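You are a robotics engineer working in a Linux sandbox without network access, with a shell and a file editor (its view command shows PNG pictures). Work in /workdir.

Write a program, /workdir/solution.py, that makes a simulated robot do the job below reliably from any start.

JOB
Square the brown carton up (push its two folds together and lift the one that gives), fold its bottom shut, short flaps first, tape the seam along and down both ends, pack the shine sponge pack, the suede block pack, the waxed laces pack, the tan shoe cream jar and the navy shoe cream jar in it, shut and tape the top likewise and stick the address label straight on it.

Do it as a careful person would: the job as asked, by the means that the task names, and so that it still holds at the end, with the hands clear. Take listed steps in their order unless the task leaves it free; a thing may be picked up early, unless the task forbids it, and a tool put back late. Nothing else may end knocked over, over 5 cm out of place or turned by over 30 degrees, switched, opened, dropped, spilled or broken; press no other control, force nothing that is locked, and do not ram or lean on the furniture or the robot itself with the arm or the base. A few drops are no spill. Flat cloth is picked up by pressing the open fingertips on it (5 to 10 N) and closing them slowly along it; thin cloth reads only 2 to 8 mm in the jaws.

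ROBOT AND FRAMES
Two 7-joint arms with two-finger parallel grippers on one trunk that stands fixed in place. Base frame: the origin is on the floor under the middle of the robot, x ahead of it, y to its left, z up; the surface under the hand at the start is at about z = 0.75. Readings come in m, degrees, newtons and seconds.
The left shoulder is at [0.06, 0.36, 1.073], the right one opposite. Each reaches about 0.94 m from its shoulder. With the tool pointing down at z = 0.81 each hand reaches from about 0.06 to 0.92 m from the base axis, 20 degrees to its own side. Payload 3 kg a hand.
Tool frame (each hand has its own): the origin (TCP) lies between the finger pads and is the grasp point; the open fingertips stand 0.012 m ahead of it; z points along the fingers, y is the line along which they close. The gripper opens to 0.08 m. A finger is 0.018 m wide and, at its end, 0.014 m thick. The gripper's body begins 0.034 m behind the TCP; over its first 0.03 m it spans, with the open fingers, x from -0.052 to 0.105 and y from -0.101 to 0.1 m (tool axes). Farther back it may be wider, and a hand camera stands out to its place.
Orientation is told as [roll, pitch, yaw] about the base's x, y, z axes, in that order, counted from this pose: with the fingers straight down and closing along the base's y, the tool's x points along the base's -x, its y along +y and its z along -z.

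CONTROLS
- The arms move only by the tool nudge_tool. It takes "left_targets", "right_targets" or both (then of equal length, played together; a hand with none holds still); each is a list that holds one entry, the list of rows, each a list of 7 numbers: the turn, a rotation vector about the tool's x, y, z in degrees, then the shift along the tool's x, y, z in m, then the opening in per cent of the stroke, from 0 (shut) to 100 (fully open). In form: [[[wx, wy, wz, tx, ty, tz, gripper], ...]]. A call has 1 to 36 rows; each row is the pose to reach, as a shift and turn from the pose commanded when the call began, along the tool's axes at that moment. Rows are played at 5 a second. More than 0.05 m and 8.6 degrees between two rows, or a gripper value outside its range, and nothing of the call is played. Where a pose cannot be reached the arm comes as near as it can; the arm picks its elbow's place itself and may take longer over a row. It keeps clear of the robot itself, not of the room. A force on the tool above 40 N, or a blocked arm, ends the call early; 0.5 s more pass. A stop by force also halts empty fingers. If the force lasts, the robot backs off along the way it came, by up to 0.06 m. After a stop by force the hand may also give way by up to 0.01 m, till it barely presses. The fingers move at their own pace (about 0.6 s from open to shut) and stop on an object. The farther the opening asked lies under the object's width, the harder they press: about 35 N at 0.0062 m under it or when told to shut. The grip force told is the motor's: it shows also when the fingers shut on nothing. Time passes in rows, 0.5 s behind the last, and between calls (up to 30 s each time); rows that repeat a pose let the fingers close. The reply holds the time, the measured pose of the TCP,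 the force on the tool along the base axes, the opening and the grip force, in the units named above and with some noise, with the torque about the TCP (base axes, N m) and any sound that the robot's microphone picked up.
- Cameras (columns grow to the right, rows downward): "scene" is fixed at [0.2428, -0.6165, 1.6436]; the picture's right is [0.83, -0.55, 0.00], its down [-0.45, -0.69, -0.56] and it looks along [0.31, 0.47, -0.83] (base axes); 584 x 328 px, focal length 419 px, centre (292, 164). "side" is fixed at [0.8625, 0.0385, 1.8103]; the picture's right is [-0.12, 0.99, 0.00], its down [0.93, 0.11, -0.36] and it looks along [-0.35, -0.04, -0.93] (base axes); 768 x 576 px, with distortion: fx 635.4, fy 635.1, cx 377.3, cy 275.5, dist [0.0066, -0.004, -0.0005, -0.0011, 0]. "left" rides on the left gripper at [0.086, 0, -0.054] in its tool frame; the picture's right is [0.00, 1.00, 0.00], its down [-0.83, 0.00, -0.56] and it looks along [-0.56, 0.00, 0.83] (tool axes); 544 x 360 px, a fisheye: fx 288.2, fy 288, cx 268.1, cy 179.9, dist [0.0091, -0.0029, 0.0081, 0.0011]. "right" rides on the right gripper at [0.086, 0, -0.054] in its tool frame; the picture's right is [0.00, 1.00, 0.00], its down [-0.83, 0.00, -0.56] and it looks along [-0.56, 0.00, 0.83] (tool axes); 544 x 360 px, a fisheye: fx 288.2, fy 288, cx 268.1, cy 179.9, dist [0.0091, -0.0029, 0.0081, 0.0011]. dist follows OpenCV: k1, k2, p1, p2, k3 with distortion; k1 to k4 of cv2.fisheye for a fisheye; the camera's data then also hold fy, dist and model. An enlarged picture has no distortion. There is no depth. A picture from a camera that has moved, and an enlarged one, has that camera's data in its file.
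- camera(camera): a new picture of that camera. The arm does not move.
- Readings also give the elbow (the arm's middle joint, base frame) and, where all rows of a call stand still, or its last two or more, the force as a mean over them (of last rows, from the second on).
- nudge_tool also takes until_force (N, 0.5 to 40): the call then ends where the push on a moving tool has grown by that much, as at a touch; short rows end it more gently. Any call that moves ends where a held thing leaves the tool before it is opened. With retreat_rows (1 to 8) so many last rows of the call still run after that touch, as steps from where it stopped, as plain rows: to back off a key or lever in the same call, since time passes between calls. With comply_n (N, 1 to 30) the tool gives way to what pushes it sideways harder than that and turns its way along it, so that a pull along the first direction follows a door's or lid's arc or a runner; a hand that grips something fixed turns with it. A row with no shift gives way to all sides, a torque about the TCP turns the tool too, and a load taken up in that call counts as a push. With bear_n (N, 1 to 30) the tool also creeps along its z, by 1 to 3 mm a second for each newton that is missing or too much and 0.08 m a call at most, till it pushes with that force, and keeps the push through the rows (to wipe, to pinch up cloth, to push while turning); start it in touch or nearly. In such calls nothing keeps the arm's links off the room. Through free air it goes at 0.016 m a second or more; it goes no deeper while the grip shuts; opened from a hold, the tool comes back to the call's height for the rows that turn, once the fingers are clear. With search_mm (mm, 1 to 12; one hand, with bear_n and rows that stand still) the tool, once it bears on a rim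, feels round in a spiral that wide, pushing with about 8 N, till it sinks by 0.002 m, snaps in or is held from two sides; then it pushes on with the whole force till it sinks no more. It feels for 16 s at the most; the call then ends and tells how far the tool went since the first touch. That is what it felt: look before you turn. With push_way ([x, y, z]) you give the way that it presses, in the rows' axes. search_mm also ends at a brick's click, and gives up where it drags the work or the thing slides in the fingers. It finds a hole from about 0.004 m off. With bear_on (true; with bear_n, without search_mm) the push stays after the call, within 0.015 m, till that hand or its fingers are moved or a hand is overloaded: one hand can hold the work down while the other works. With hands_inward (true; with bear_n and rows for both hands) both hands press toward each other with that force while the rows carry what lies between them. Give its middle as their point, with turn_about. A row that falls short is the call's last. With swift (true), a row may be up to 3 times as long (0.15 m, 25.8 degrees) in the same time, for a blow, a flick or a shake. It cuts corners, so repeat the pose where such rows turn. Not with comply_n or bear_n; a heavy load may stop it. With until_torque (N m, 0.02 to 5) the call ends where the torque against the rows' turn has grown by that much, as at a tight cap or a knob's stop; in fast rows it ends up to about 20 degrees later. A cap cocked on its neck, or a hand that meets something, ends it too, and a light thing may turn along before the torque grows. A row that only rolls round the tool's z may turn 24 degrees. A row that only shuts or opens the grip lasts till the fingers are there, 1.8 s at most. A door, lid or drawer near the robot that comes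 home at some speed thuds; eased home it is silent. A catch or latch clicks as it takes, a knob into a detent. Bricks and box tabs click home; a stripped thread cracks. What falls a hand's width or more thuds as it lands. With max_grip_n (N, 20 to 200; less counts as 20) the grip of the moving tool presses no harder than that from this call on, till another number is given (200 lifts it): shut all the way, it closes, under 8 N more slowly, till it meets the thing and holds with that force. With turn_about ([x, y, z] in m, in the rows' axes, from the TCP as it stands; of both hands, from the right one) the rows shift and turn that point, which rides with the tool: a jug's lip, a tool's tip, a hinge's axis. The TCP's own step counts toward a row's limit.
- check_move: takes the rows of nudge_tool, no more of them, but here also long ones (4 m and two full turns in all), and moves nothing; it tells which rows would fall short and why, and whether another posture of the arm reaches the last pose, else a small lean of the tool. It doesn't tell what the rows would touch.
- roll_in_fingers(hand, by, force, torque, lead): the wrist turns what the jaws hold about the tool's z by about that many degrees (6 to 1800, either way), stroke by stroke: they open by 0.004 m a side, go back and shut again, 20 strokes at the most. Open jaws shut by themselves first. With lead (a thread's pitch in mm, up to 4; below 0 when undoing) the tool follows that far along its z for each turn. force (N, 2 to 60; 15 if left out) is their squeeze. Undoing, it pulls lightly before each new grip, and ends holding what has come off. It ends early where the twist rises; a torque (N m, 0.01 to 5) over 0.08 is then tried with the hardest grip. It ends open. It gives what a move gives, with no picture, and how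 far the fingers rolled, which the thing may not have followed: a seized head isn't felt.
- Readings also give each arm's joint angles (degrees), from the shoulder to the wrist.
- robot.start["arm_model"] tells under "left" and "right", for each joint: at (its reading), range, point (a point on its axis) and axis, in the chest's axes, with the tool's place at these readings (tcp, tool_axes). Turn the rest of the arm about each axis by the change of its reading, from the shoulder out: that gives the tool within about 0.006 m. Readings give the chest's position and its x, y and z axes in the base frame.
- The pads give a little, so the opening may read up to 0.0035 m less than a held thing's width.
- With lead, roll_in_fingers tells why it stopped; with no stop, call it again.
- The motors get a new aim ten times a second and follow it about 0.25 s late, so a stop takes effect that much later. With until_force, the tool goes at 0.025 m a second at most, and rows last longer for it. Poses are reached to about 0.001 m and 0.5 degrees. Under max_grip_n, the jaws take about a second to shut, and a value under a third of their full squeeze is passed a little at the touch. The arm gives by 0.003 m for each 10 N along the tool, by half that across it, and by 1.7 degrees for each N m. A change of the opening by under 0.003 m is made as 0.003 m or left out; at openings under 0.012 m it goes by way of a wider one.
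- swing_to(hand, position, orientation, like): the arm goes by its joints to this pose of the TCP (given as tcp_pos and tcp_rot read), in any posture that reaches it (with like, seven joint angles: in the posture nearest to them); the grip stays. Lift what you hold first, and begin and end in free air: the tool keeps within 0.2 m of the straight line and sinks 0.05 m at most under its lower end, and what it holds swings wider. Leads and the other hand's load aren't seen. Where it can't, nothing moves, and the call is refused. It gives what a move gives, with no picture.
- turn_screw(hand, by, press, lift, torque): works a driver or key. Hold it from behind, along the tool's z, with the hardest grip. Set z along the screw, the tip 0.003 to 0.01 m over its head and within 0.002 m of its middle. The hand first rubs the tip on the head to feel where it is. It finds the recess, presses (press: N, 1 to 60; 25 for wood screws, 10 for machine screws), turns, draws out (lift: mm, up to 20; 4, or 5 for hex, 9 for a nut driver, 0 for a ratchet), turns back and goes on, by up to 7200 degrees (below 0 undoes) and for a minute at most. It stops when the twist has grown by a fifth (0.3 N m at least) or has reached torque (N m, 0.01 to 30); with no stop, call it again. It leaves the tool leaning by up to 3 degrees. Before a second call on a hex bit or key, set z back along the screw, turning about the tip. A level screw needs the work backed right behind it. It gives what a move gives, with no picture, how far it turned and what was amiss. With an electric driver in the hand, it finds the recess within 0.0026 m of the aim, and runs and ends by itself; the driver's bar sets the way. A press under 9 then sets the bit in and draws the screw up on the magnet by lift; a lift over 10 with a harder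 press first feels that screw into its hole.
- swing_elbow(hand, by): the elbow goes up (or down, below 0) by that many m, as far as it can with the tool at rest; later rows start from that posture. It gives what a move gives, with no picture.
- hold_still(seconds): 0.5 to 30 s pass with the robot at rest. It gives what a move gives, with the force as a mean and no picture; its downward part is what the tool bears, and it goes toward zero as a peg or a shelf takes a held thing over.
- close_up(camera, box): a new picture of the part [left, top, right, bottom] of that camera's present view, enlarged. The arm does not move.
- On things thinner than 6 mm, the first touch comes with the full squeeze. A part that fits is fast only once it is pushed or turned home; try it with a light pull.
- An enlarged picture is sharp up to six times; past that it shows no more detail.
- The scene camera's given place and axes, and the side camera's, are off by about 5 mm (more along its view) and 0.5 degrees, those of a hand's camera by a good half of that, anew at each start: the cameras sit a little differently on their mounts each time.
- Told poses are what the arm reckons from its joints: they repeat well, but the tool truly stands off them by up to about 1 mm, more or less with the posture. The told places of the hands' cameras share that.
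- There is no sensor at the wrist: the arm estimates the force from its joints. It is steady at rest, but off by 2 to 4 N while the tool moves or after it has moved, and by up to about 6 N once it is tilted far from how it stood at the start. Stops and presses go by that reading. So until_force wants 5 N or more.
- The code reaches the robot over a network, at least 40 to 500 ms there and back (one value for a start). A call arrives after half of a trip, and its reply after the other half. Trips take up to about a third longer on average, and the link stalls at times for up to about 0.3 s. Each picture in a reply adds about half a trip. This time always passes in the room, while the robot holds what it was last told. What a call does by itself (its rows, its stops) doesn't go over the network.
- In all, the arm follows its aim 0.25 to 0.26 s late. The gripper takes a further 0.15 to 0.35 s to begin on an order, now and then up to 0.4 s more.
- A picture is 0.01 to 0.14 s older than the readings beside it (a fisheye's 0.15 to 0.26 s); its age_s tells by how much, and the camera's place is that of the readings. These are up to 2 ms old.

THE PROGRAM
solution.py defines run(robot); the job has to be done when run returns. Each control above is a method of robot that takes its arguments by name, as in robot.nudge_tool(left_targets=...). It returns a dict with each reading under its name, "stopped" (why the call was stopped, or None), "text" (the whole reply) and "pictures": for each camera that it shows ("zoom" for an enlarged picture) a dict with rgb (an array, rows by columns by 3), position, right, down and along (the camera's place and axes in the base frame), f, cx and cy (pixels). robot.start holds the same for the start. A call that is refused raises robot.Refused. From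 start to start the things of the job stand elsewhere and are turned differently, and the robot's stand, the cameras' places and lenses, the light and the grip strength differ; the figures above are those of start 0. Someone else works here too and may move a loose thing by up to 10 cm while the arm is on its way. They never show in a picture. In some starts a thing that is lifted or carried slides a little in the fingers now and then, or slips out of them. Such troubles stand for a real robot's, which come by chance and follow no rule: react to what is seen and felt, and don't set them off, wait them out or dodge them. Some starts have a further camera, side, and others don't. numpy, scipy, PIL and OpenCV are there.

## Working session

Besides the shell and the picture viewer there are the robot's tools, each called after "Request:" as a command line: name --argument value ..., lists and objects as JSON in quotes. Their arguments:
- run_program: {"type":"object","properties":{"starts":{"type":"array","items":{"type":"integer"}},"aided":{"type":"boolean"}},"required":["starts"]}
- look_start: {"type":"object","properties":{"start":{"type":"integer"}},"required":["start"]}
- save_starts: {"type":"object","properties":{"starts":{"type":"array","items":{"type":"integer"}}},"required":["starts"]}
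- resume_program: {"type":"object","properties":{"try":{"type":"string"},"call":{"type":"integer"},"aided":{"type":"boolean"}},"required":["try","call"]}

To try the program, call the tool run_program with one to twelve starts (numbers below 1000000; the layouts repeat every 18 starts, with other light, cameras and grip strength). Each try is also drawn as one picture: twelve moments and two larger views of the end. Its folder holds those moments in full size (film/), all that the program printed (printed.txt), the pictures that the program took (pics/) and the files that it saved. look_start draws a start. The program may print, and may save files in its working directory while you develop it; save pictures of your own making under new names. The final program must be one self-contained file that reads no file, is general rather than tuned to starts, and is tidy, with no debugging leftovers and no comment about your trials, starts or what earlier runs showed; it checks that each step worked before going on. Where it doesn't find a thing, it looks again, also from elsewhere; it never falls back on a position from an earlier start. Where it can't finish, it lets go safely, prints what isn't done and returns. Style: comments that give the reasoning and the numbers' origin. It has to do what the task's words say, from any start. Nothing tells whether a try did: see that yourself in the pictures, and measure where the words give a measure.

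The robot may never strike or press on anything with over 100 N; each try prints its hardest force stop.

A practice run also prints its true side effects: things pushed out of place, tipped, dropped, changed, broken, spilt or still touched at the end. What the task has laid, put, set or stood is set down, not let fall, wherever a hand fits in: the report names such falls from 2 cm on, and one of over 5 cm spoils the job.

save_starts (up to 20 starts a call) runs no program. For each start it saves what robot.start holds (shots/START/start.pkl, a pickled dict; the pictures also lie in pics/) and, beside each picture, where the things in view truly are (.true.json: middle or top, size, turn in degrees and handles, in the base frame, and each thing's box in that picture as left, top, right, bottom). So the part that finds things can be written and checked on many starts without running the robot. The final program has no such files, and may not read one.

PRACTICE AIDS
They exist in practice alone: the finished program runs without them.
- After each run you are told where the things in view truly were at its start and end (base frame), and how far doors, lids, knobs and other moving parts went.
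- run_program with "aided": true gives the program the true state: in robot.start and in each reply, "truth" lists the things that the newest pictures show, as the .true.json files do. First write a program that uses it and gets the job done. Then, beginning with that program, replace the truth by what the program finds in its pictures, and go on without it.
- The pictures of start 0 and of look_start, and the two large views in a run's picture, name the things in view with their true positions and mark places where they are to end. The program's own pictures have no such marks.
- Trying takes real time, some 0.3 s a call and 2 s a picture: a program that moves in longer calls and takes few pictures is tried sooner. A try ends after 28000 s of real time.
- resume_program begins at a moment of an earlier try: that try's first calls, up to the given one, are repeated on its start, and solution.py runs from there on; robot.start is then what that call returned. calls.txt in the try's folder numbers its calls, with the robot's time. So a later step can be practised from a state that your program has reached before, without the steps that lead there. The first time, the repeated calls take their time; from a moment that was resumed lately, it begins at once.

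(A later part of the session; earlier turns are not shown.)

Request:
run_program --starts '[158,159,160,161,162,163,164,165,166,167,168,169]'

```text
start 158: the program ran to its end; ended at 958 s after 438 calls; force stops 0; side effects: none; picture: runs/079_start158/film.png
truly, at the start (base frame, m): brown carton middle [0.738, 0.008, 0.752], turned -96.0 degrees; shine sponge pack middle [0.755, 0.224, 0.777], turned -94.0 degrees; brown carton inside top [0.694, 0.013, 0.838], turned -96.0 degrees; suede block pack middle [0.752, 0.329, 0.772], turned 2.0 degrees; waxed laces pack middle [0.65, 0.183, 0.77], turned -1.0 degrees; tan shoe cream jar middle [0.632, 0.341, 0.779], turned -91.0 degrees; navy shoe cream jar middle [0.631, 0.261, 0.779], turned -91.0 degrees; address label middle [0.683, -0.507, 0.834], turned -91.0 degrees; brown carton back bottom flap middle [0.627, -0.15, 0.762], turned to 0.0 degrees (shut 90.0, open 0.0); brown carton back wall middle [0.72, -0.161, 0.762], turned to 178.0 degrees (shut 90.0, open 0.0); brown carton right bottom flap middle [0.627, -0.186, 0.755], turned to -0.0 degrees (shut 90.0, open 0.0); brown carton right wall middle [0.716, -0.196, 0.755], turned to 2.0 degrees (shut 90.0, open 0.0); red tape gun middle [0.758, -0.35, 0.788], turned -1.0 degrees; brown carton back top flap middle [0.813, -0.171, 0.762], turned to 0.0 degrees (shut 90.0, open 0.0); order board middle [0.698, 0.265, 0.754], turned -91.0 degrees; brown carton front bottom flap middle [0.645, 0.018, 0.752], turned to 0.0 degrees (shut 90.0, open 0.0)
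truly, at the end (base frame, m): brown carton middle [0.704, 0.019, 0.802], turned -40.0 degrees; shine sponge pack middle [0.673, -0.026, 0.771], turned 51.0 degrees; brown carton inside top [0.649, -0.048, 0.758], turned -40.0 degrees; suede block pack middle [0.674, -0.025, 0.802], turned 50.0 degrees; waxed laces pack middle [0.674, -0.025, 0.826], turned -130.0 degrees; tan shoe cream jar middle [0.622, -0.087, 0.773], turned -153.0 degrees; navy shoe cream jar middle [0.622, -0.087, 0.813], turned -153.0 degrees; address label middle [0.632, -0.084, 0.855], turned -130.0 degrees; label feeder middle [0.709, -0.507, 0.796], turned -91.0 degrees; red tape gun middle [0.761, -0.322, 0.788], turned -1.0 degrees; tape gun board middle [0.758, -0.435, 0.754], turned -91.0 degrees; order board middle [0.698, 0.265, 0.754], turned -91.0 degrees; brown carton back top flap middle [0.624, -0.084, 0.853], turned to 90.2 degrees (shut 90.0, open 0.0); brown carton back wall middle [0.597, -0.117, 0.802], turned to 91.5 degrees (shut 90.0, open 0.0)
truly, parts that move: brown carton back bottom flap turns from 90 (shut) to 0 (open) degrees: 0 at the start, -3.3 to 90.3 on the way, 90 at the end; brown carton back wall turns from 90 (shut) to 0 (open) degrees: 178 at the start, 45 to 178 on the way, 91.5 at the end; brown carton right bottom flap turns from 90 (shut) to 0 (open) degrees: -0 at the start, -0.4 to 150.3 on the way, 89.7 at the end; brown carton right wall turns from 90 (shut) to 0 (open) degrees: 2 at the start, 2 to 135 on the way, 88.5 at the end; brown carton back top flap turns from 90 (shut) to 0 (open) degrees: 0 at the start, -84.6 to 90.3 on the way, 90.2 at the end; brown carton front bottom flap turns from 90 (shut) to 0 (open) degrees: 0 at the start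, 0 to 90.3 on the way, 90 at the end; brown carton left bottom flap turns from 90 (shut) to 0 (open) degrees: 0 at the start, 0 to 149.1 on the way, 89.7 at the end; brown carton left wall turns from 90 (shut) to 0 (open) degrees: 2 at the start, 2 to 135 on the way, 88.5 at the end

start 159: the program ran to its end; ended at 950 s after 438 calls; force stops 0; side effects: none; picture: runs/079_start159/film.png
truly, at the start (base frame, m): brown carton middle [0.668, 0.012, 0.752], turned -102.0 degrees; shine sponge pack middle [0.664, 0.245, 0.777], turned -93.0 degrees; brown carton inside top [0.625, 0.022, 0.838], turned -102.0 degrees; suede block pack middle [0.658, 0.35, 0.772], turned 3.0 degrees; waxed laces pack middle [0.559, 0.201, 0.77], turned 0.0 degrees; tan shoe cream jar middle [0.538, 0.359, 0.779], turned -90.0 degrees; navy shoe cream jar middle [0.539, 0.279, 0.779], turned -90.0 degrees; address label middle [0.585, -0.507, 0.834], turned -92.0 degrees; brown carton back bottom flap middle [0.541, -0.134, 0.762], turned to 0.0 degrees (shut 90.0, open 0.0); brown carton right bottom flap middle [0.538, -0.169, 0.755], turned to -0.0 degrees (shut 90.0, open 0.0); brown carton back wall middle [0.633, -0.154, 0.762], turned to 178.0 degrees (shut 90.0, open 0.0); brown carton right wall middle [0.625, -0.188, 0.755], turned to 2.0 degrees (shut 90.0, open 0.0); red tape gun middle [0.663, -0.352, 0.788], turned -2.0 degrees; brown carton back top flap middle [0.725, -0.173, 0.762], turned to 0.0 degrees (shut 90.0, open 0.0); order board middle [0.606, 0.284, 0.754], turned -90.0 degrees; brown carton front bottom flap middle [0.577, 0.032, 0.752], turned to 0.0 degrees (shut 90.0, open 0.0)
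truly, at the end (base frame, m): brown carton middle [0.636, 0.024, 0.802], turned -40.0 degrees; shine sponge pack middle [0.602, -0.021, 0.771], turned 50.0 degrees; brown carton inside top [0.58, -0.043, 0.758], turned -40.0 degrees; suede block pack middle [0.602, -0.02, 0.802], turned 50.0 degrees; waxed laces pack middle [0.602, -0.021, 0.826], turned -130.0 degrees; tan shoe cream jar middle [0.552, -0.081, 0.773], turned -152.0 degrees; navy shoe cream jar middle [0.551, -0.081, 0.813], turned -152.0 degrees; address label middle [0.558, -0.075, 0.855], turned -130.0 degrees; label feeder middle [0.611, -0.508, 0.796], turned -92.0 degrees; red tape gun middle [0.664, -0.325, 0.788], turned -2.0 degrees; tape gun board middle [0.662, -0.437, 0.754], turned -92.0 degrees; order board middle [0.606, 0.284, 0.754], turned -90.0 degrees; brown carton right top flap middle [0.641, -0.095, 0.849], turned to 90.3 degrees (shut 90.0, open 0.0); brown carton back top flap middle [0.555, -0.078, 0.853], turned to 90.2 degrees (shut 90.0, open 0.0); white-bristled dauber middle [0.813, 0.44, 0.764], turned 5.0 degrees; black polish dauber middle [0.812, 0.38, 0.764], turned 10.0 degrees
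truly, parts that move: brown carton back bottom flap turns from 90 (shut) to 0 (open) degrees: 0 at the start, -3.3 to 90.3 on the way, 90 at the end; brown carton right bottom flap turns from 90 (shut) to 0 (open) degrees: -0 at the start, -0.5 to 148.9 on the way, 89.7 at the end; brown carton back wall turns from 90 (shut) to 0 (open) degrees: 178 at the start, 45 to 178 on the way, 91.1 at the end; brown carton right wall turns from 90 (shut) to 0 (open) degrees: 2 at the start, 2 to 135 on the way, 88.9 at the end; brown carton back top flap turns from 90 (shut) to 0 (open) degrees: 0 at the start, -85 to 90.3 on the way, 90.2 at the end; brown carton front bottom flap turns from 90 (shut) to 0 (open) degrees: 0 at the start, 0 to 90.3 on the way, 90 at the end; brown carton left bottom flap turns from 90 (shut) to 0 (open) degrees: 0 at the start, -0.3 to 149.7 on the way, 89.7 at the end; brown carton left wall turns from 90 (shut) to 0 (open) degrees: 2 at the start, 2 to 135 on the way, 88.9 at the end

start 160: the program ran to its end; ended at 996 s after 438 calls; force stops 0; side effects: none; picture: runs/079_start160/film.png
truly, at the start (base frame, m): brown carton middle [0.678, -0.051, 0.752], turned -93.0 degrees; shine sponge pack middle [0.762, 0.186, 0.777], turned -89.0 degrees; brown carton inside top [0.633, -0.048, 0.838], turned -93.0 degrees; suede block pack middle [0.749, 0.29, 0.772], turned 7.0 degrees; waxed laces pack middle [0.66, 0.135, 0.77], turned 4.0 degrees; tan shoe cream jar middle [0.629, 0.291, 0.779], turned -86.0 degrees; navy shoe cream jar middle [0.635, 0.211, 0.779], turned -86.0 degrees; address label middle [0.724, -0.565, 0.834], turned -93.0 degrees; brown carton back bottom flap middle [0.574, -0.215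, 0.762], turned to 0.0 degrees (shut 90.0, open 0.0); order board middle [0.702, 0.221, 0.754], turned -86.0 degrees; brown carton back wall middle [0.668, -0.221, 0.762], turned to 178.0 degrees (shut 90.0, open 0.0); brown carton front bottom flap middle [0.584, -0.046, 0.752], turned to 0.0 degrees (shut 90.0, open 0.0); brown carton left bottom flap middle [0.59, -0.011, 0.759], turned to 0.0 degrees (shut 90.0, open 0.0); brown carton left wall middle [0.68, -0.016, 0.759], turned to 2.0 degrees (shut 90.0, open 0.0); brown carton back top flap middle [0.762, -0.226, 0.762], turned to 0.0 degrees (shut 90.0, open 0.0); brown carton front top flap middle [0.771, -0.056, 0.752], turned to 0.0 degrees (shut 90.0, open 0.0)
truly, at the end (base frame, m): brown carton middle [0.717, 0.026, 0.802], turned -40.0 degrees; shine sponge pack middle [0.683, -0.022, 0.771], turned 50.0 degrees; brown carton inside top [0.661, -0.04, 0.758], turned -40.0 degrees; suede block pack middle [0.684, -0.021, 0.802], turned 50.0 degrees; waxed laces pack middle [0.683, -0.021, 0.826], turned -131.0 degrees; tan shoe cream jar middle [0.632, -0.082, 0.773], turned -148.0 degrees; navy shoe cream jar middle [0.632, -0.082, 0.813], turned -148.0 degrees; address label middle [0.646, -0.079, 0.855], turned -131.0 degrees; label feeder middle [0.75, -0.566, 0.796], turned -93.0 degrees; red tape gun middle [0.806, -0.383, 0.788], turned -2.0 degrees; order board middle [0.699, 0.227, 0.754], turned -88.0 degrees; brown carton back top flap middle [0.637, -0.077, 0.853], turned to 90.2 degrees (shut 90.0, open 0.0)
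truly, parts that move: brown carton back bottom flap turns from 90 (shut) to 0 (open) degrees: 0 at the start, -3 to 90.3 on the way, 90 at the end; brown carton back wall turns from 90 (shut) to 0 (open) degrees: 178 at the start, 45 to 178 on the way, 92 at the end; brown carton front bottom flap turns from 90 (shut) to 0 (open) degrees: 0 at the start, 0 to 90.3 on the way, 90 at the end; brown carton left bottom flap turns from 90 (shut) to 0 (open) degrees: 0 at the start, -0.5 to 149.8 on the way, 89.7 at the end; brown carton left wall turns from 90 (shut) to 0 (open) degrees: 2 at the start, 2 to 135 on the way, 88 at the end; brown carton back top flap turns from 90 (shut) to 0 (open) degrees: 0 at the start, -85.4 to 90.3 on the way, 90.2 at the end; brown carton front top flap turns from 90 (shut) to 0 (open) degrees: 0 at the start, 0 to 90.3 on the way, 90.2 at the end; brown carton left top flap turns from 90 (shut) to 0 (open) degrees: 0 at the start, -0.8 to 148.7 on the way, 90 at the end

start 161: the program ran to its end; ended at 1043 s after 457 calls; force stops 0; side effects: none; picture: runs/079_start161/film.png
truly, at the start (base frame, m): brown carton middle [0.601, 0.006, 0.752], turned -97.0 degrees; shine sponge pack middle [0.605, 0.24, 0.777], turned -93.0 degrees; brown carton inside top [0.557, 0.011, 0.838], turned -97.0 degrees; suede block pack middle [0.6, 0.345, 0.772], turned 3.0 degrees; waxed laces pack middle [0.5, 0.197, 0.77], turned 0.0 degrees; tan shoe cream jar middle [0.48, 0.355, 0.779], turned -90.0 degrees; navy shoe cream jar middle [0.48, 0.275, 0.779], turned -90.0 degrees; address label middle [0.601, -0.52, 0.834], turned -89.0 degrees; order board middle [0.548, 0.28, 0.754], turned -90.0 degrees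; brown carton back wall middle [0.581, -0.163, 0.762], turned to 178.0 degrees (shut 90.0, open 0.0); brown carton back top flap middle [0.675, -0.174, 0.762], turned to 0.0 degrees (shut 90.0, open 0.0); brown carton right wall middle [0.577, -0.198, 0.755], turned to 2.0 degrees (shut 90.0, open 0.0); brown carton back bottom flap middle [0.488, -0.152, 0.762], turned to 0.0 degrees (shut 90.0, open 0.0); brown carton right bottom flap middle [0.488, -0.188, 0.755], turned to -0.0 degrees (shut 90.0, open 0.0); brown carton front top flap middle [0.694, -0.005, 0.752], turned to 0.0 degrees (shut 90.0, open 0.0); red tape gun middle [0.672, -0.362, 0.788], turned 1.0 degrees
truly, at the end (base frame, m): brown carton middle [0.632, 0.027, 0.802], turned -39.0 degrees; shine sponge pack middle [0.598, -0.017, 0.771], turned 51.0 degrees; brown carton inside top [0.577, -0.04, 0.758], turned -39.0 degrees; suede block pack middle [0.598, -0.017, 0.802], turned 50.0 degrees; waxed laces pack middle [0.599, -0.016, 0.826], turned -129.0 degrees; tan shoe cream jar middle [0.55, -0.076, 0.773], turned -152.0 degrees; navy shoe cream jar middle [0.55, -0.076, 0.813], turned -156.0 degrees; address label middle [0.559, -0.078, 0.855], turned -130.0 degrees; label feeder middle [0.626, -0.519, 0.796], turned -89.0 degrees; red tape gun middle [0.676, -0.335, 0.788], turned 1.0 degrees; tape gun board middle [0.675, -0.447, 0.754], turned -89.0 degrees; order board middle [0.548, 0.28, 0.754], turned -90.0 degrees; white-bristled dauber middle [0.763, 0.44, 0.764], turned 5.0 degrees; black polish dauber middle [0.762, 0.38, 0.764], turned 10.0 degrees; brown carton right top flap middle [0.638, -0.091, 0.849], turned to 90.4 degrees (shut 90.0, open 0.0); brown carton back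 top flap middle [0.55, -0.075, 0.853], turned to 90.2 degrees (shut 90.0, open 0.0)
truly, parts that move: brown carton back wall turns from 90 (shut) to 0 (open) degrees: 178 at the start, 45 to 178 on the way, 90.5 at the end; brown carton back top flap turns from 90 (shut) to 0 (open) degrees: 0 at the start, -84.4 to 90.3 on the way, 90.2 at the end; brown carton right wall turns from 90 (shut) to 0 (open) degrees: 2 at the start, 2 to 135 on the way, 89.5 at the end; brown carton back bottom flap turns from 90 (shut) to 0 (open) degrees: 0 at the start, -3.3 to 90.3 on the way, 90 at the end; brown carton right bottom flap turns from 90 (shut) to 0 (open) degrees: -0 at the start, -0.7 to 148.1 on the way, 89.7 at the end; brown carton front top flap turns from 90 (shut) to 0 (open) degrees: 0 at the start, 0 to 90.3 on the way, 90.2 at the end; brown carton left bottom flap turns from 90 (shut) to 0 (open) degrees: 0 at the start, -0.6 to 150 on the way, 89.7 at the end; brown carton left wall turns from 90 (shut) to 0 (open) degrees: 2 at the start, 2 to 135 on the way, 89.5 at the end

start 162: the program ran to its end; ended at 1020 s after 438 calls; force stops 0; side effects: none; picture: runs/079_start162/film.png
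truly, at the start (base frame, m): brown carton middle [0.531, 0.048, 0.752], turned -90.0 degrees; shine sponge pack middle [0.55, 0.28, 0.777], turned -97.0 degrees; brown carton inside top [0.487, 0.048, 0.838], turned -90.0 degrees; suede block pack middle [0.553, 0.385, 0.772], turned -1.0 degrees; waxed laces pack middle [0.443, 0.245, 0.77], turned -4.0 degrees; tan shoe cream jar middle [0.434, 0.404, 0.779], turned -94.0 degrees; navy shoe cream jar middle [0.428, 0.324, 0.779], turned -94.0 degrees; address label middle [0.522, -0.466, 0.834], turned -86.0 degrees; order board middle [0.496, 0.324, 0.754], turned -94.0 degrees; brown carton back bottom flap middle [0.438, -0.122, 0.762], turned to 0.0 degrees (shut 90.0, open 0.0); brown carton front bottom flap middle [0.438, 0.048, 0.752], turned to 0.0 degrees (shut 90.0, open 0.0); brown carton left bottom flap middle [0.441, 0.083, 0.759], turned to 0.0 degrees (shut 90.0, open 0.0); brown carton right bottom flap middle [0.442, -0.157, 0.755], turned to -0.0 degrees (shut 90.0, open 0.0); brown carton back wall middle [0.532, -0.121, 0.762], turned to 178.0 degrees (shut 90.0, open 0.0); canvas white lid middle [0.7, 0.31, 0.764], turned -105.0 degrees; black polish dauber middle [0.712, 0.43, 0.764], turned 10.0 degrees
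truly, at the end (base frame, m): brown carton middle [0.63, 0.033, 0.802], turned -40.0 degrees; shine sponge pack middle [0.595, -0.014, 0.771], turned 50.0 degrees; brown carton inside top [0.575, -0.034, 0.758], turned -40.0 degrees; suede block pack middle [0.596, -0.013, 0.802], turned 51.0 degrees; waxed laces pack middle [0.595, -0.012, 0.826], turned -130.0 degrees; tan shoe cream jar middle [0.545, -0.073, 0.773], turned -156.0 degrees; navy shoe cream jar middle [0.545, -0.074, 0.813], turned -156.0 degrees; address label middle [0.557, -0.074, 0.855], turned -130.0 degrees; label feeder middle [0.548, -0.464, 0.796], turned -86.0 degrees; red tape gun middle [0.588, -0.276, 0.788], turned 4.0 degrees; tape gun board middle [0.592, -0.389, 0.754], turned -86.0 degrees; order board middle [0.496, 0.324, 0.754], turned -94.0 degrees; black polish dauber middle [0.712, 0.43, 0.764], turned 10.0 degrees; white-bristled dauber middle [0.713, 0.49, 0.764], turned 5.0 degrees; canvas white lid middle [0.7, 0.31, 0.764], turned -105.0 degrees; canvas white tin middle [0.7, 0.31, 0.758], turned -105.0 degrees
truly, parts that move: brown carton back bottom flap turns from 90 (shut) to 0 (open) degrees: 0 at the start, -3.4 to 90.3 on the way, 90 at the end; brown carton front bottom flap turns from 90 (shut) to 0 (open) degrees: 0 at the start, 0 to 90.3 on the way, 90 at the end; brown carton left bottom flap turns from 90 (shut) to 0 (open) degrees: 0 at the start, -0.3 to 148.9 on the way, 89.7 at the end; brown carton right bottom flap turns from 90 (shut) to 0 (open) degrees: -0 at the start, -0.1 to 148.6 on the way, 89.7 at the end; brown carton back wall turns from 90 (shut) to 0 (open) degrees: 178 at the start, 45 to 178 on the way, 90.4 at the end; brown carton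 left wall turns from 90 (shut) to 0 (open) degrees: 2 at the start, 2 to 135 on the way, 89.6 at the end; brown carton left top flap turns from 90 (shut) to 0 (open) degrees: 0 at the start, -0.5 to 151.2 on the way, 90.3 at the end; brown carton right wall turns from 90 (shut) to 0 (open) degrees: 2 at the start, 2 to 135 on the way, 89.6 at the end

start 163: the program ran to its end; ended at 1072 s after 438 calls; force stops 0; side effects: none; picture: runs/079_start163/film.png
truly, at the start (base frame, m): brown carton middle [0.641, -0.054, 0.752], turned -88.0 degrees; shine sponge pack middle [0.649, 0.208, 0.777], turned -94.0 degrees; brown carton inside top [0.597, -0.055, 0.838], turned -88.0 degrees; suede block pack middle [0.645, 0.313, 0.772], turned 2.0 degrees; waxed laces pack middle [0.543, 0.167, 0.77], turned -1.0 degrees; tan shoe cream jar middle [0.526, 0.325, 0.779], turned -91.0 degrees; navy shoe cream jar middle [0.524, 0.245, 0.779], turned -91.0 degrees; address label middle [0.597, -0.584, 0.834], turned -90.0 degrees; brown carton back bottom flap middle [0.553, -0.227, 0.762], turned to 0.0 degrees (shut 90.0, open 0.0); brown carton back wall middle [0.647, -0.224, 0.762], turned to 178.0 degrees (shut 90.0, open 0.0); red tape gun middle [0.672, -0.427, 0.788], turned 0.0 degrees; order board middle [0.592, 0.249, 0.754], turned -91.0 degrees; brown carton back top flap middle [0.74, -0.221, 0.762], turned to 0.0 degrees (shut 90.0, open 0.0); canvas white lid middle [0.8, 0.21, 0.764], turned -105.0 degrees; brown carton front bottom flap middle [0.547, -0.057, 0.752], turned to 0.0 degrees (shut 90.0, open 0.0); canvas white tin middle [0.8, 0.21, 0.758], turned -105.0 degrees
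truly, at the end (base frame, m): brown carton middle [0.633, 0.027, 0.802], turned -40.0 degrees; shine sponge pack middle [0.599, -0.018, 0.771], turned 50.0 degrees; brown carton inside top [0.577, -0.039, 0.758], turned -40.0 degrees; suede block pack middle [0.599, -0.017, 0.802], turned 51.0 degrees; waxed laces pack middle [0.6, -0.017, 0.826], turned -130.0 degrees; tan shoe cream jar middle [0.549, -0.076, 0.773], turned -153.0 degrees; navy shoe cream jar middle [0.548, -0.077, 0.813], turned -154.0 degrees; address label middle [0.559, -0.077, 0.855], turned -130.0 degrees; red tape gun middle [0.674, -0.4, 0.788], turned 0.0 degrees; label feeder middle [0.623, -0.584, 0.796], turned -91.0 degrees; tape gun board middle [0.673, -0.513, 0.754], turned -90.0 degrees; order board middle [0.592, 0.249, 0.754], turned -91.0 degrees; brown carton right top flap middle [0.639, -0.091, 0.848], turned to 91.1 degrees (shut 90.0, open 0.0); white-bristled dauber middle [0.813, 0.39, 0.764], turned 5.0 degrees; brown carton back top flap middle [0.552, -0.075, 0.853], turned to 90.2 degrees (shut 90.0, open 0.0)
truly, parts that move: brown carton back bottom flap turns from 90 (shut) to 0 (open) degrees: 0 at the start, -3.3 to 90.3 on the way, 90 at the end; brown carton back wall turns from 90 (shut) to 0 (open) degrees: 178 at the start, 45 to 178 on the way, 91.1 at the end; brown carton back top flap turns from 90 (shut) to 0 (open) degrees: 0 at the start, -85.1 to 90.4 on the way, 90.2 at the end; brown carton front bottom flap turns from 90 (shut) to 0 (open) degrees: 0 at the start, 0 to 90.3 on the way, 90 at the end; brown carton left bottom flap turns from 90 (shut) to 0 (open) degrees: 0 at the start, -0.2 to 150.6 on the way, 89.7 at the end; brown carton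 left wall turns from 90 (shut) to 0 (open) degrees: 2 at the start, 2 to 135 on the way, 88.9 at the end; brown carton left top flap turns from 90 (shut) to 0 (open) degrees: 0 at the start, -0.4 to 148.4 on the way, 90 at the end; brown carton front top flap turns from 90 (shut) to 0 (open) degrees: 0 at the start, 0 to 90.3 on the way, 90.3 at the end

start 164: the program ran to its end; ended at 923 s after 439 calls; force stops 0; side effects: none; picture: runs/079_start164/film.png
truly, at the start (base frame, m): brown carton middle [0.626, 0.102, 0.752], turned -90.0 degrees; shine sponge pack middle [0.706, 0.332, 0.777], turned -92.0 degrees; brown carton inside top [0.582, 0.102, 0.838], turned -90.0 degrees; suede block pack middle [0.699, 0.436, 0.772], turned 4.0 degrees; waxed laces pack middle [0.601, 0.287, 0.77], turned 1.0 degrees; tan shoe cream jar middle [0.579, 0.445, 0.779], turned -89.0 degrees; navy shoe cream jar middle [0.58, 0.365, 0.779], turned -89.0 degrees; address label middle [0.66, -0.406, 0.834], turned -91.0 degrees; brown carton back bottom flap middle [0.533, -0.068, 0.762], turned to 0.0 degrees (shut 90.0, open 0.0); brown carton back wall middle [0.627, -0.068, 0.762], turned to 178.0 degrees (shut 90.0, open 0.0); order board middle [0.648, 0.371, 0.754], turned -89.0 degrees; brown carton back top flap middle [0.72, -0.068, 0.762], turned to 0.0 degrees (shut 90.0, open 0.0); brown carton front bottom flap middle [0.532, 0.102, 0.752], turned to 0.0 degrees (shut 90.0, open 0.0); brown carton left bottom flap middle [0.536, 0.137, 0.759], turned to 0.0 degrees (shut 90.0, open 0.0); red tape gun middle [0.737, -0.25, 0.788], turned -1.0 degrees; brown carton left wall middle [0.626, 0.137, 0.759], turned to 2.0 degrees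 (shut 90.0, open 0.0)
truly, at the end (base frame, m): brown carton middle [0.663, 0.087, 0.802], turned -40.0 degrees; shine sponge pack middle [0.627, 0.044, 0.771], turned 50.0 degrees; brown carton inside top [0.606, 0.021, 0.758], turned -40.0 degrees; suede block pack middle [0.628, 0.045, 0.802], turned 49.0 degrees; waxed laces pack middle [0.628, 0.045, 0.826], turned -130.0 degrees; tan shoe cream jar middle [0.575, -0.017, 0.773], turned -152.0 degrees; navy shoe cream jar middle [0.575, -0.017, 0.813], turned -152.0 degrees; address label middle [0.589, -0.015, 0.855], turned -131.0 degrees; label feeder middle [0.686, -0.407, 0.796], turned -91.0 degrees; order board middle [0.648, 0.371, 0.754], turned -89.0 degrees; tape gun board middle [0.737, -0.336, 0.754], turned -91.0 degrees; beige rag middle [0.692, -0.619, 0.767], its own corners [[0.703, -0.625, 0.753], [0.775, -0.666, 0.753], [0.624, -0.722, 0.757], [0.62, -0.579, 0.753]], 38% lying open; brown carton left top flap middle [0.548, 0.072, 0.849], turned to 90.0 degrees (shut 90.0, open 0.0)
truly, parts that move: brown carton back bottom flap turns from 90 (shut) to 0 (open) degrees: 0 at the start, -3.3 to 90.3 on the way, 90 at the end; brown carton back wall turns from 90 (shut) to 0 (open) degrees: 178 at the start, 45 to 178 on the way, 90.9 at the end; brown carton back top flap turns from 90 (shut) to 0 (open) degrees: 0 at the start, -84.9 to 90.3 on the way, 90.2 at the end; brown carton front bottom flap turns from 90 (shut) to 0 (open) degrees: 0 at the start, 0 to 90.3 on the way, 90 at the end; brown carton left bottom flap turns from 90 (shut) to 0 (open) degrees: 0 at the start, 0 to 149.1 on the way, 89.7 at the end; brown carton left wall turns from 90 (shut) to 0 (open) degrees: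 2 at the start, 2 to 135 on the way, 89.1 at the end; brown carton left top flap turns from 90 (shut) to 0 (open) degrees: 0 at the start, -0.8 to 148.7 on the way, 90 at the end; brown carton front top flap turns from 90 (shut) to 0 (open) degrees: 0 at the start, 0 to 90.3 on the way, 90.2 at the end

start 165: the program ran to its end; ended at 1006 s after 466 calls; force stops 0; side effects: none; picture: runs/079_start165/film.png
truly, at the start (base frame, m): brown carton middle [0.628, 0.055, 0.752], turned -90.0 degrees; shine sponge pack middle [0.662, 0.28, 0.777], turned -93.0 degrees; brown carton inside top [0.583, 0.055, 0.838], turned -90.0 degrees; suede block pack middle [0.657, 0.385, 0.772], turned 3.0 degrees; waxed laces pack middle [0.557, 0.237, 0.77], turned 0.0 degrees; tan shoe cream jar middle [0.537, 0.395, 0.779], turned -90.0 degrees; navy shoe cream jar middle [0.537, 0.315, 0.779], turned -90.0 degrees; address label middle [0.59, -0.477, 0.834], turned -90.0 degrees; order board middle [0.605, 0.32, 0.754], turned -90.0 degrees; brown carton back bottom flap middle [0.534, -0.115, 0.762], turned to 0.0 degrees (shut 90.0, open 0.0); brown carton back wall middle [0.628, -0.115, 0.762], turned to 178.0 degrees (shut 90.0, open 0.0); brown carton left bottom flap middle [0.538, 0.09, 0.759], turned to 0.0 degrees (shut 90.0, open 0.0); canvas white lid middle [0.8, 0.31, 0.764], turned -105.0 degrees; brown carton left wall middle [0.628, 0.09, 0.759], turned to 2.0 degrees (shut 90.0, open 0.0); canvas white tin middle [0.8, 0.31, 0.758], turned -105.0 degrees; black polish dauber middle [0.812, 0.43, 0.764], turned 10.0 degrees
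truly, at the end (base frame, m): brown carton middle [0.639, 0.028, 0.802], turned -39.0 degrees; shine sponge pack middle [0.603, -0.018, 0.771], turned 51.0 degrees; brown carton inside top [0.584, -0.039, 0.758], turned -39.0 degrees; suede block pack middle [0.605, -0.016, 0.802], turned 51.0 degrees; waxed laces pack middle [0.605, -0.016, 0.826], turned -129.0 degrees; tan shoe cream jar middle [0.555, -0.076, 0.773], turned -156.0 degrees; navy shoe cream jar middle [0.555, -0.076, 0.813], turned -152.0 degrees; address label middle [0.561, -0.074, 0.855], turned -130.0 degrees; label feeder middle [0.616, -0.477, 0.796], turned -90.0 degrees; order board middle [0.605, 0.32, 0.754], turned -90.0 degrees; tape gun board middle [0.665, -0.405, 0.754], turned -90.0 degrees; red tape gun middle [0.667, -0.291, 0.788], turned 0.0 degrees; black polish dauber middle [0.812, 0.43, 0.764], turned 10.0 degrees; brown carton back top flap middle [0.557, -0.074, 0.853], turned to 90.2 degrees (shut 90.0, open 0.0); brown carton right top flap middle [0.645, -0.09, 0.849], turned to 90.3 degrees (shut 90.0, open 0.0); white-bristled dauber middle [0.813, 0.49, 0.764], turned 5.0 degrees
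truly, parts that move: brown carton back bottom flap turns from 90 (shut) to 0 (open) degrees: 0 at the start, -3.3 to 90.3 on the way, 90 at the end; brown carton back wall turns from 90 (shut) to 0 (open) degrees: 178 at the start, 45 to 178 on the way, 90.6 at the end; brown carton left bottom flap turns from 90 (shut) to 0 (open) degrees: 0 at the start, -0.5 to 150.4 on the way, 89.7 at the end; brown carton left wall turns from 90 (shut) to 0 (open) degrees: 2 at the start, 2 to 135 on the way, 89.4 at the end; brown carton front bottom flap turns from 90 (shut) to 0 (open) degrees: 0 at the start, 0 to 90.3 on the way, 90 at the end; brown carton back top flap turns from 90 (shut) to 0 (open) degrees: 0 at the start, -84.6 to 90.3 on the way, 90.2 at the end; brown carton left top flap turns from 90 (shut) to 0 (open) degrees: 0 at the start, -0.3 to 149.4 on the way, 90 at the end; brown carton front top flap turns from 90 (shut) to 0 (open) degrees: 0 at the start, 0 to 90.4 on the way, 90.3 at the end

start 166: the program ran to its end; ended at 1057 s after 439 calls; force stops 0; side effects: none; picture: runs/079_start166/film.png
truly, at the start (base frame, m): brown carton middle [0.486, 0.069, 0.752], turned -67.0 degrees; shine sponge pack middle [0.566, 0.33, 0.777], turned -93.0 degrees; brown carton inside top [0.445, 0.052, 0.838], turned -67.0 degrees; suede block pack middle [0.56, 0.435, 0.772], turned 3.0 degrees; waxed laces pack middle [0.461, 0.287, 0.77], turned 0.0 degrees; tan shoe cream jar middle [0.44, 0.445, 0.779], turned -90.0 degrees; navy shoe cream jar middle [0.44, 0.365, 0.779], turned -90.0 degrees; address label middle [0.505, -0.476, 0.834], turned -84.0 degrees; brown carton back wall middle [0.552, -0.087, 0.762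], turned to 178.0 degrees (shut 90.0, open 0.0); brown carton back bottom flap middle [0.465, -0.124, 0.762], turned to 0.0 degrees (shut 90.0, open 0.0); brown carton front bottom flap middle [0.399, 0.033, 0.752], turned to 0.0 degrees (shut 90.0, open 0.0); brown carton left wall middle [0.472, 0.102, 0.759], turned to 2.0 degrees (shut 90.0, open 0.0); brown carton left bottom flap middle [0.389, 0.067, 0.759], turned to 0.0 degrees (shut 90.0, open 0.0); brown carton back top flap middle [0.638, -0.051, 0.762], turned to 0.0 degrees (shut 90.0, open 0.0); brown carton front top flap middle [0.573, 0.106, 0.752], turned to 0.0 degrees (shut 90.0, open 0.0); brown carton left top flap middle [0.555, 0.137, 0.759], turned to 0.0 degrees (shut 90.0, open 0.0)
truly, at the end (base frame, m): brown carton middle [0.631, 0.026, 0.802], turned -40.0 degrees; shine sponge pack middle [0.594, -0.018, 0.771], turned 50.0 degrees; suede block pack middle [0.595, -0.017, 0.802], turned 50.0 degrees; waxed laces pack middle [0.595, -0.018, 0.826], turned -130.0 degrees; tan shoe cream jar middle [0.544, -0.077, 0.773], turned -153.0 degrees; navy shoe cream jar middle [0.544, -0.078, 0.813], turned -153.0 degrees; address label middle [0.558, -0.077, 0.855], turned -130.0 degrees; label feeder middle [0.53, -0.473, 0.796], turned -84.0 degrees; red tape gun middle [0.563, -0.284, 0.788], turned 6.0 degrees; tape gun board middle [0.572, -0.397, 0.754], turned -84.0 degrees; order board middle [0.508, 0.37, 0.754], turned -90.0 degrees; black polish dauber middle [0.712, 0.43, 0.764], turned 10.0 degrees; white-bristled dauber middle [0.713, 0.49, 0.764], turned 5.0 degrees; canvas white lid middle [0.7, 0.31, 0.764], turned -105.0 degrees; canvas white tin middle [0.7, 0.31,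 0.758], turned -105.0 degrees; black-bristled shoe brush middle [0.681, -0.631, 0.768], turned -108.0 degrees
truly, parts that move: brown carton back wall turns from 90 (shut) to 0 (open) degrees: 178 at the start, 45 to 178 on the way, 90.8 at the end; brown carton back bottom flap turns from 90 (shut) to 0 (open) degrees: 0 at the start, -3.4 to 90.3 on the way, 90 at the end; brown carton front bottom flap turns from 90 (shut) to 0 (open) degrees: 0 at the start, 0 to 90.3 on the way, 90 at the end; brown carton left wall turns from 90 (shut) to 0 (open) degrees: 2 at the start, 2 to 135 on the way, 89.2 at the end; brown carton left bottom flap turns from 90 (shut) to 0 (open) degrees: 0 at the start, -0.3 to 149.3 on the way, 89.7 at the end; brown carton back top flap turns from 90 (shut) to 0 (open) degrees: 0 at the start, -85.5 to 90.3 on the way, 90.2 at the end; brown carton front top flap turns from 90 (shut) to 0 (open) degrees: 0 at the start, 0 to 90.3 on the way, 90.2 at the end; brown carton left top flap turns from 90 (shut) to 0 (open) degrees: 0 at the start, -1.4 to 150.6 on the way, 90 at the end

start 167: the program ran to its end; ended at 1029 s after 437 calls; force stops 0; side effects: none; picture: runs/079_start167/film.png
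truly, at the start (base frame, m): brown carton middle [0.538, 0.111, 0.752], turned -91.0 degrees; shine sponge pack middle [0.554, 0.326, 0.777], turned -96.0 degrees; brown carton inside top [0.494, 0.112, 0.838], turned -91.0 degrees; suede block pack middle [0.555, 0.431, 0.772], turned 0.0 degrees; waxed laces pack middle [0.447, 0.289, 0.77], turned -3.0 degrees; tan shoe cream jar middle [0.436, 0.448, 0.779], turned -93.0 degrees; navy shoe cream jar middle [0.431, 0.368, 0.779], turned -93.0 degrees; address label middle [0.507, -0.399, 0.834], turned -88.0 degrees; order board middle [0.499, 0.369, 0.754], turned -93.0 degrees; brown carton back top flap middle [0.628, -0.061, 0.762], turned to 0.0 degrees (shut 90.0, open 0.0); brown carton back wall middle [0.534, -0.059, 0.762], turned to 178.0 degrees (shut 90.0, open 0.0); brown carton front top flap middle [0.632, 0.109, 0.752], turned to 0.0 degrees (shut 90.0, open 0.0); brown carton left top flap middle [0.629, 0.144, 0.759], turned to 0.0 degrees (shut 90.0, open 0.0); black polish dauber middle [0.712, 0.48, 0.764], turned 10.0 degrees; canvas white lid middle [0.7, 0.36, 0.764], turned -105.0 degrees; brown carton left wall middle [0.539, 0.146, 0.759], turned to 2.0 degrees (shut 90.0, open 0.0)
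truly, at the end (base frame, m): brown carton middle [0.636, 0.094, 0.802], turned -39.0 degrees; shine sponge pack middle [0.602, 0.049, 0.771], turned 50.0 degrees; suede block pack middle [0.602, 0.05, 0.802], turned 50.0 degrees; waxed laces pack middle [0.602, 0.049, 0.826], turned -130.0 degrees; tan shoe cream jar middle [0.551, -0.012, 0.773], turned -155.0 degrees; navy shoe cream jar middle [0.551, -0.012, 0.813], turned -155.0 degrees; address label middle [0.56, -0.009, 0.855], turned -130.0 degrees; label feeder middle [0.532, -0.399, 0.796], turned -88.0 degrees; order board middle [0.499, 0.369, 0.754], turned -93.0 degrees; tape gun board middle [0.58, -0.325, 0.754], turned -88.0 degrees; canvas white lid middle [0.7, 0.36, 0.764], turned -105.0 degrees; black polish dauber middle [0.712, 0.48, 0.764], turned 10.0 degrees; canvas white tin middle [0.7, 0.36, 0.758], turned -105.0 degrees; red tape gun middle [0.579, -0.213, 0.788], turned 2.0 degrees; white-bristled dauber middle [0.713, 0.54, 0.764], turned 5.0 degrees; beige rag middle [0.542, -0.619, 0.767], its own corners [[0.553, -0.625, 0.753], [0.625, -0.666, 0.753], [0.475, -0.721, 0.757], [0.47, -0.579, 0.753]], 38% lying open
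truly, parts that move: brown carton back top flap turns from 90 (shut) to 0 (open) degrees: 0 at the start, -85.2 to 90.3 on the way, 90.2 at the end; brown carton back wall turns from 90 (shut) to 0 (open) degrees: 178 at the start, 45 to 178 on the way, 90.5 at the end; brown carton front top flap turns from 90 (shut) to 0 (open) degrees: 0 at the start, 0 to 90.3 on the way, 90.3 at the end; brown carton left top flap turns from 90 (shut) to 0 (open) degrees: 0 at the start, -0.3 to 150.4 on the way, 90 at the end; brown carton left wall turns from 90 (shut) to 0 (open) degrees: 2 at the start, 2 to 135 on the way, 89.5 at the end; brown carton left bottom flap turns from 90 (shut) to 0 (open) degrees: 0 at the start, -0.1 to 150.8 on the way, 89.7 at the end; brown carton front bottom flap turns from 90 (shut) to 0 (open) degrees: 0 at the start, 0 to 90.3 on the way, 90 at the end; brown carton back bottom flap turns from 90 (shut) to 0 (open) degrees: 0 at the start, -3.4 to 90.3 on the way, 90 at the end

start 168: the program ran to its end; ended at 1071 s after 438 calls; force stops 0; side effects: none; picture: runs/079_start168/film.png
truly, at the start (base frame, m): brown carton middle [0.564, 0.044, 0.752], turned -90.0 degrees; shine sponge pack middle [0.662, 0.314, 0.777], turned -91.0 degrees; brown carton inside top [0.519, 0.044, 0.838], turned -90.0 degrees; suede block pack middle [0.652, 0.419, 0.772], turned 5.0 degrees; waxed laces pack middle [0.559, 0.267, 0.77], turned 2.0 degrees; tan shoe cream jar middle [0.532, 0.424, 0.779], turned -88.0 degrees; navy shoe cream jar middle [0.535, 0.344, 0.779], turned -88.0 degrees; address label middle [0.61, -0.461, 0.834], turned -91.0 degrees; brown carton back wall middle [0.565, -0.126,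 0.762], turned to 178.0 degrees (shut 90.0, open 0.0); brown carton back top flap middle [0.659, -0.125, 0.762], turned to 0.0 degrees (shut 90.0, open 0.0); red tape gun middle [0.686, -0.305, 0.788], turned -1.0 degrees; brown carton back bottom flap middle [0.471, -0.127, 0.762], turned to 0.0 degrees (shut 90.0, open 0.0); order board middle [0.602, 0.352, 0.754], turned -88.0 degrees; brown carton front top flap middle [0.657, 0.045, 0.752], turned to 0.0 degrees (shut 90.0, open 0.0); tape gun board middle [0.686, -0.39, 0.754], turned -91.0 degrees; brown carton left top flap middle [0.653, 0.08, 0.759], turned to 0.0 degrees (shut 90.0, open 0.0)
truly, at the end (base frame, m): brown carton middle [0.631, 0.03, 0.802], turned -39.0 degrees; shine sponge pack middle [0.599, -0.017, 0.771], turned 51.0 degrees; brown carton inside top [0.576, -0.038, 0.758], turned -39.0 degrees; suede block pack middle [0.599, -0.017, 0.802], turned 51.0 degrees; waxed laces pack middle [0.598, -0.017, 0.826], turned -129.0 degrees; tan shoe cream jar middle [0.549, -0.077, 0.773], turned -149.0 degrees; navy shoe cream jar middle [0.548, -0.078, 0.813], turned -150.0 degrees; address label middle [0.56, -0.076, 0.855], turned -130.0 degrees; label feeder middle [0.636, -0.461, 0.796], turned -91.0 degrees; order board middle [0.602, 0.352, 0.754], turned -88.0 degrees; tape gun board middle [0.686, -0.39, 0.754], turned -91.0 degrees; red tape gun middle [0.688, -0.279, 0.788], turned -1.0 degrees; black polish dauber middle [0.812, 0.43, 0.764], turned 10.0 degrees; brown carton right top flap middle [0.638, -0.088, 0.849], turned to 90.0 degrees (shut 90.0, open 0.0); brown carton back top flap middle [0.551, -0.073, 0.853], turned to 90.2 degrees (shut 90.0, open 0.0); white-bristled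 dauber middle [0.813, 0.49, 0.764], turned 5.0 degrees
truly, parts that move: brown carton back wall turns from 90 (shut) to 0 (open) degrees: 178 at the start, 45 to 178 on the way, 90.9 at the end; brown carton back top flap turns from 90 (shut) to 0 (open) degrees: 0 at the start, -85.2 to 90.3 on the way, 90.2 at the end; brown carton back bottom flap turns from 90 (shut) to 0 (open) degrees: 0 at the start, -3.3 to 90.3 on the way, 90 at the end; brown carton front top flap turns from 90 (shut) to 0 (open) degrees: 0 at the start, 0 to 90.3 on the way, 90.2 at the end; brown carton left top flap turns from 90 (shut) to 0 (open) degrees: 0 at the start, -0.8 to 148.7 on the way, 90 at the end; brown carton left bottom flap turns from 90 (shut) to 0 (open) degrees: 0 at the start, 0 to 149.6 on the way, 89.7 at the end; brown carton left wall turns from 90 (shut) to 0 (open) degrees: 2 at the start, 2 to 135 on the way, 89.1 at the end; brown carton front bottom flap turns from 90 (shut) to 0 (open) degrees: 0 at the start, 0 to 90.3 on the way, 90 at the end

start 169: the program ran to its end; ended at 1073 s after 438 calls; force stops 0; side effects: none; picture: runs/079_start169/film.png
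truly, at the start (base frame, m): brown carton middle [0.68, 0.003, 0.752], turned -91.0 degrees; shine sponge pack middle [0.652, 0.234, 0.777], turned -89.0 degrees; brown carton inside top [0.636, 0.003, 0.838], turned -91.0 degrees; suede block pack middle [0.64, 0.339, 0.772], turned 7.0 degrees; waxed laces pack middle [0.549, 0.185, 0.77], turned 4.0 degrees; tan shoe cream jar middle [0.52, 0.341, 0.779], turned -86.0 degrees; navy shoe cream jar middle [0.525, 0.262, 0.779], turned -86.0 degrees; address label middle [0.657, -0.531, 0.834], turned -88.0 degrees; order board middle [0.592, 0.271, 0.754], turned -86.0 degrees; brown carton back wall middle [0.679, -0.167, 0.762], turned to 178.0 degrees (shut 90.0, open 0.0); brown carton back bottom flap middle [0.585, -0.166, 0.762], turned to 0.0 degrees (shut 90.0, open 0.0); brown carton left bottom flap middle [0.591, 0.039, 0.759], turned to 0.0 degrees (shut 90.0, open 0.0); brown carton back top flap middle [0.772, -0.168, 0.762], turned to 0.0 degrees (shut 90.0, open 0.0); brown carton front bottom flap middle [0.586, 0.003, 0.752], turned to 0.0 degrees (shut 90.0, open 0.0); brown carton left wall middle [0.681, 0.038, 0.759], turned to 2.0 degrees (shut 90.0, open 0.0); brown carton front top flap middle [0.774, 0.002, 0.752], turned to 0.0 degrees (shut 90.0, open 0.0)
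truly, at the end (base frame, m): brown carton middle [0.633, 0.026, 0.802], turned -40.0 degrees; shine sponge pack middle [0.599, -0.019, 0.771], turned 50.0 degrees; brown carton inside top [0.577, -0.04, 0.758], turned -40.0 degrees; suede block pack middle [0.599, -0.018, 0.802], turned 50.0 degrees; waxed laces pack middle [0.598, -0.019, 0.826], turned -130.0 degrees; tan shoe cream jar middle [0.548, -0.079, 0.773], turned -149.0 degrees; navy shoe cream jar middle [0.548, -0.079, 0.813], turned -149.0 degrees; address label middle [0.559, -0.076, 0.855], turned -131.0 degrees; label feeder middle [0.683, -0.531, 0.796], turned -88.0 degrees; red tape gun middle [0.727, -0.346, 0.788], turned 1.0 degrees; order board middle [0.592, 0.271, 0.754], turned -86.0 degrees; tape gun board middle [0.73, -0.457, 0.754], turned -88.0 degrees; brown carton right top flap middle [0.638, -0.092, 0.849], turned to 90.8 degrees (shut 90.0, open 0.0); brown carton back top flap middle [0.55, -0.075, 0.853], turned to 90.2 degrees (shut 90.0, open 0.0); white-bristled dauber middle [0.813, 0.44, 0.764], turned 5.0 degrees; black polish dauber middle [0.812, 0.38, 0.764], turned 10.0 degrees
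truly, parts that move: brown carton back wall turns from 90 (shut) to 0 (open) degrees: 178 at the start, 45 to 178 on the way, 90.7 at the end; brown carton back bottom flap turns from 90 (shut) to 0 (open) degrees: 0 at the start, -3.4 to 90.3 on the way, 90 at the end; brown carton left bottom flap turns from 90 (shut) to 0 (open) degrees: 0 at the start, -0.1 to 147.9 on the way, 89.7 at the end; brown carton back top flap turns from 90 (shut) to 0 (open) degrees: 0 at the start, -85 to 90.3 on the way, 90.2 at the end; brown carton front bottom flap turns from 90 (shut) to 0 (open) degrees: 0 at the start, 0 to 90.3 on the way, 90 at the end; brown carton left wall turns from 90 (shut) to 0 (open) degrees: 2 at the start, 2 to 135 on the way, 89.3 at the end; brown carton front top flap turns from 90 (shut) to 0 (open) degrees: 0 at the start, 0 to 90.3 on the way, 90.3 at the end; brown carton left top flap turns from 90 (shut) to 0 (open) degrees: 0 at the start, -0.4 to 148.9 on the way, 90 at the end
```

```bash
cd /workdir; cp solution.py tmp/solution_079.py; rm -rf tmp/src_079; cp -r src tmp/src_079; for d in runs/079_*; do echo "$d: $(cat $d/printed.txt | head -5)"; done; ls runs/079_start158 runs/079_start158/film; ls runs/079_start158/pics | tail -30; cat tmp/m.py; python3 -c "
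from PIL import Image; print(Image.open('runs/079_start158/film.png').size)"
```

```text
runs/079_start158: 
runs/079_start159: 
runs/079_start160: 
runs/079_start161: 
runs/079_start162: 
runs/079_start163: 
runs/079_start164: 
runs/079_start165: 
runs/079_start166: 
runs/079_start167: 
runs/079_start168: 
runs/079_start169: 
runs/079_start158:
calls.txt
film
film.png
pics
printed.txt
solution.py

runs/079_start158/film:
00_0s.png
01_42s.png
02_75s.png
03_118s.png
04_167s.png
05_245s.png
06_303s.png
07_422s.png
08_588s.png
09_729s.png
10_852s.png
11_958s.png
404_right.json
404_right.png
407_right.json
407_right.png
410_right.json
410_right.png
413_left.json
413_left.png
447_left.json
447_left.png
448_right.json
448_right.png
450_right.json
450_right.png
453_right.json
453_right.png
455_right.json
455_right.png
463_right.json
463_right.png
466_right.json
466_right.png
473_left.json
473_left.png
474_right.json
474_right.png
490_left.json
490_left.png
491_right.json
491_right.png
import sys
from PIL import Image, ImageDraw
run=sys.argv[1]; names=sys.argv[2:]
ims=[Image.open(f'/workdir/runs/{run}/pics/{n}.png').convert('RGB') for n in names]
cols=3 if len(ims)>4 else 2; w,h=ims[0].size
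out=Image.new('RGB',(w*cols,h*((len(ims)+cols-1)//cols)))
for i,(im,n) in enumerate(zip(ims,names)):
    ImageDraw.Draw(im).text((5,5),n,fill=(255,255,0)); out.paste(im,(i%cols*w,i//cols*h))
out.save('/workdir/tmp/a.png')
(1280, 1000)
```

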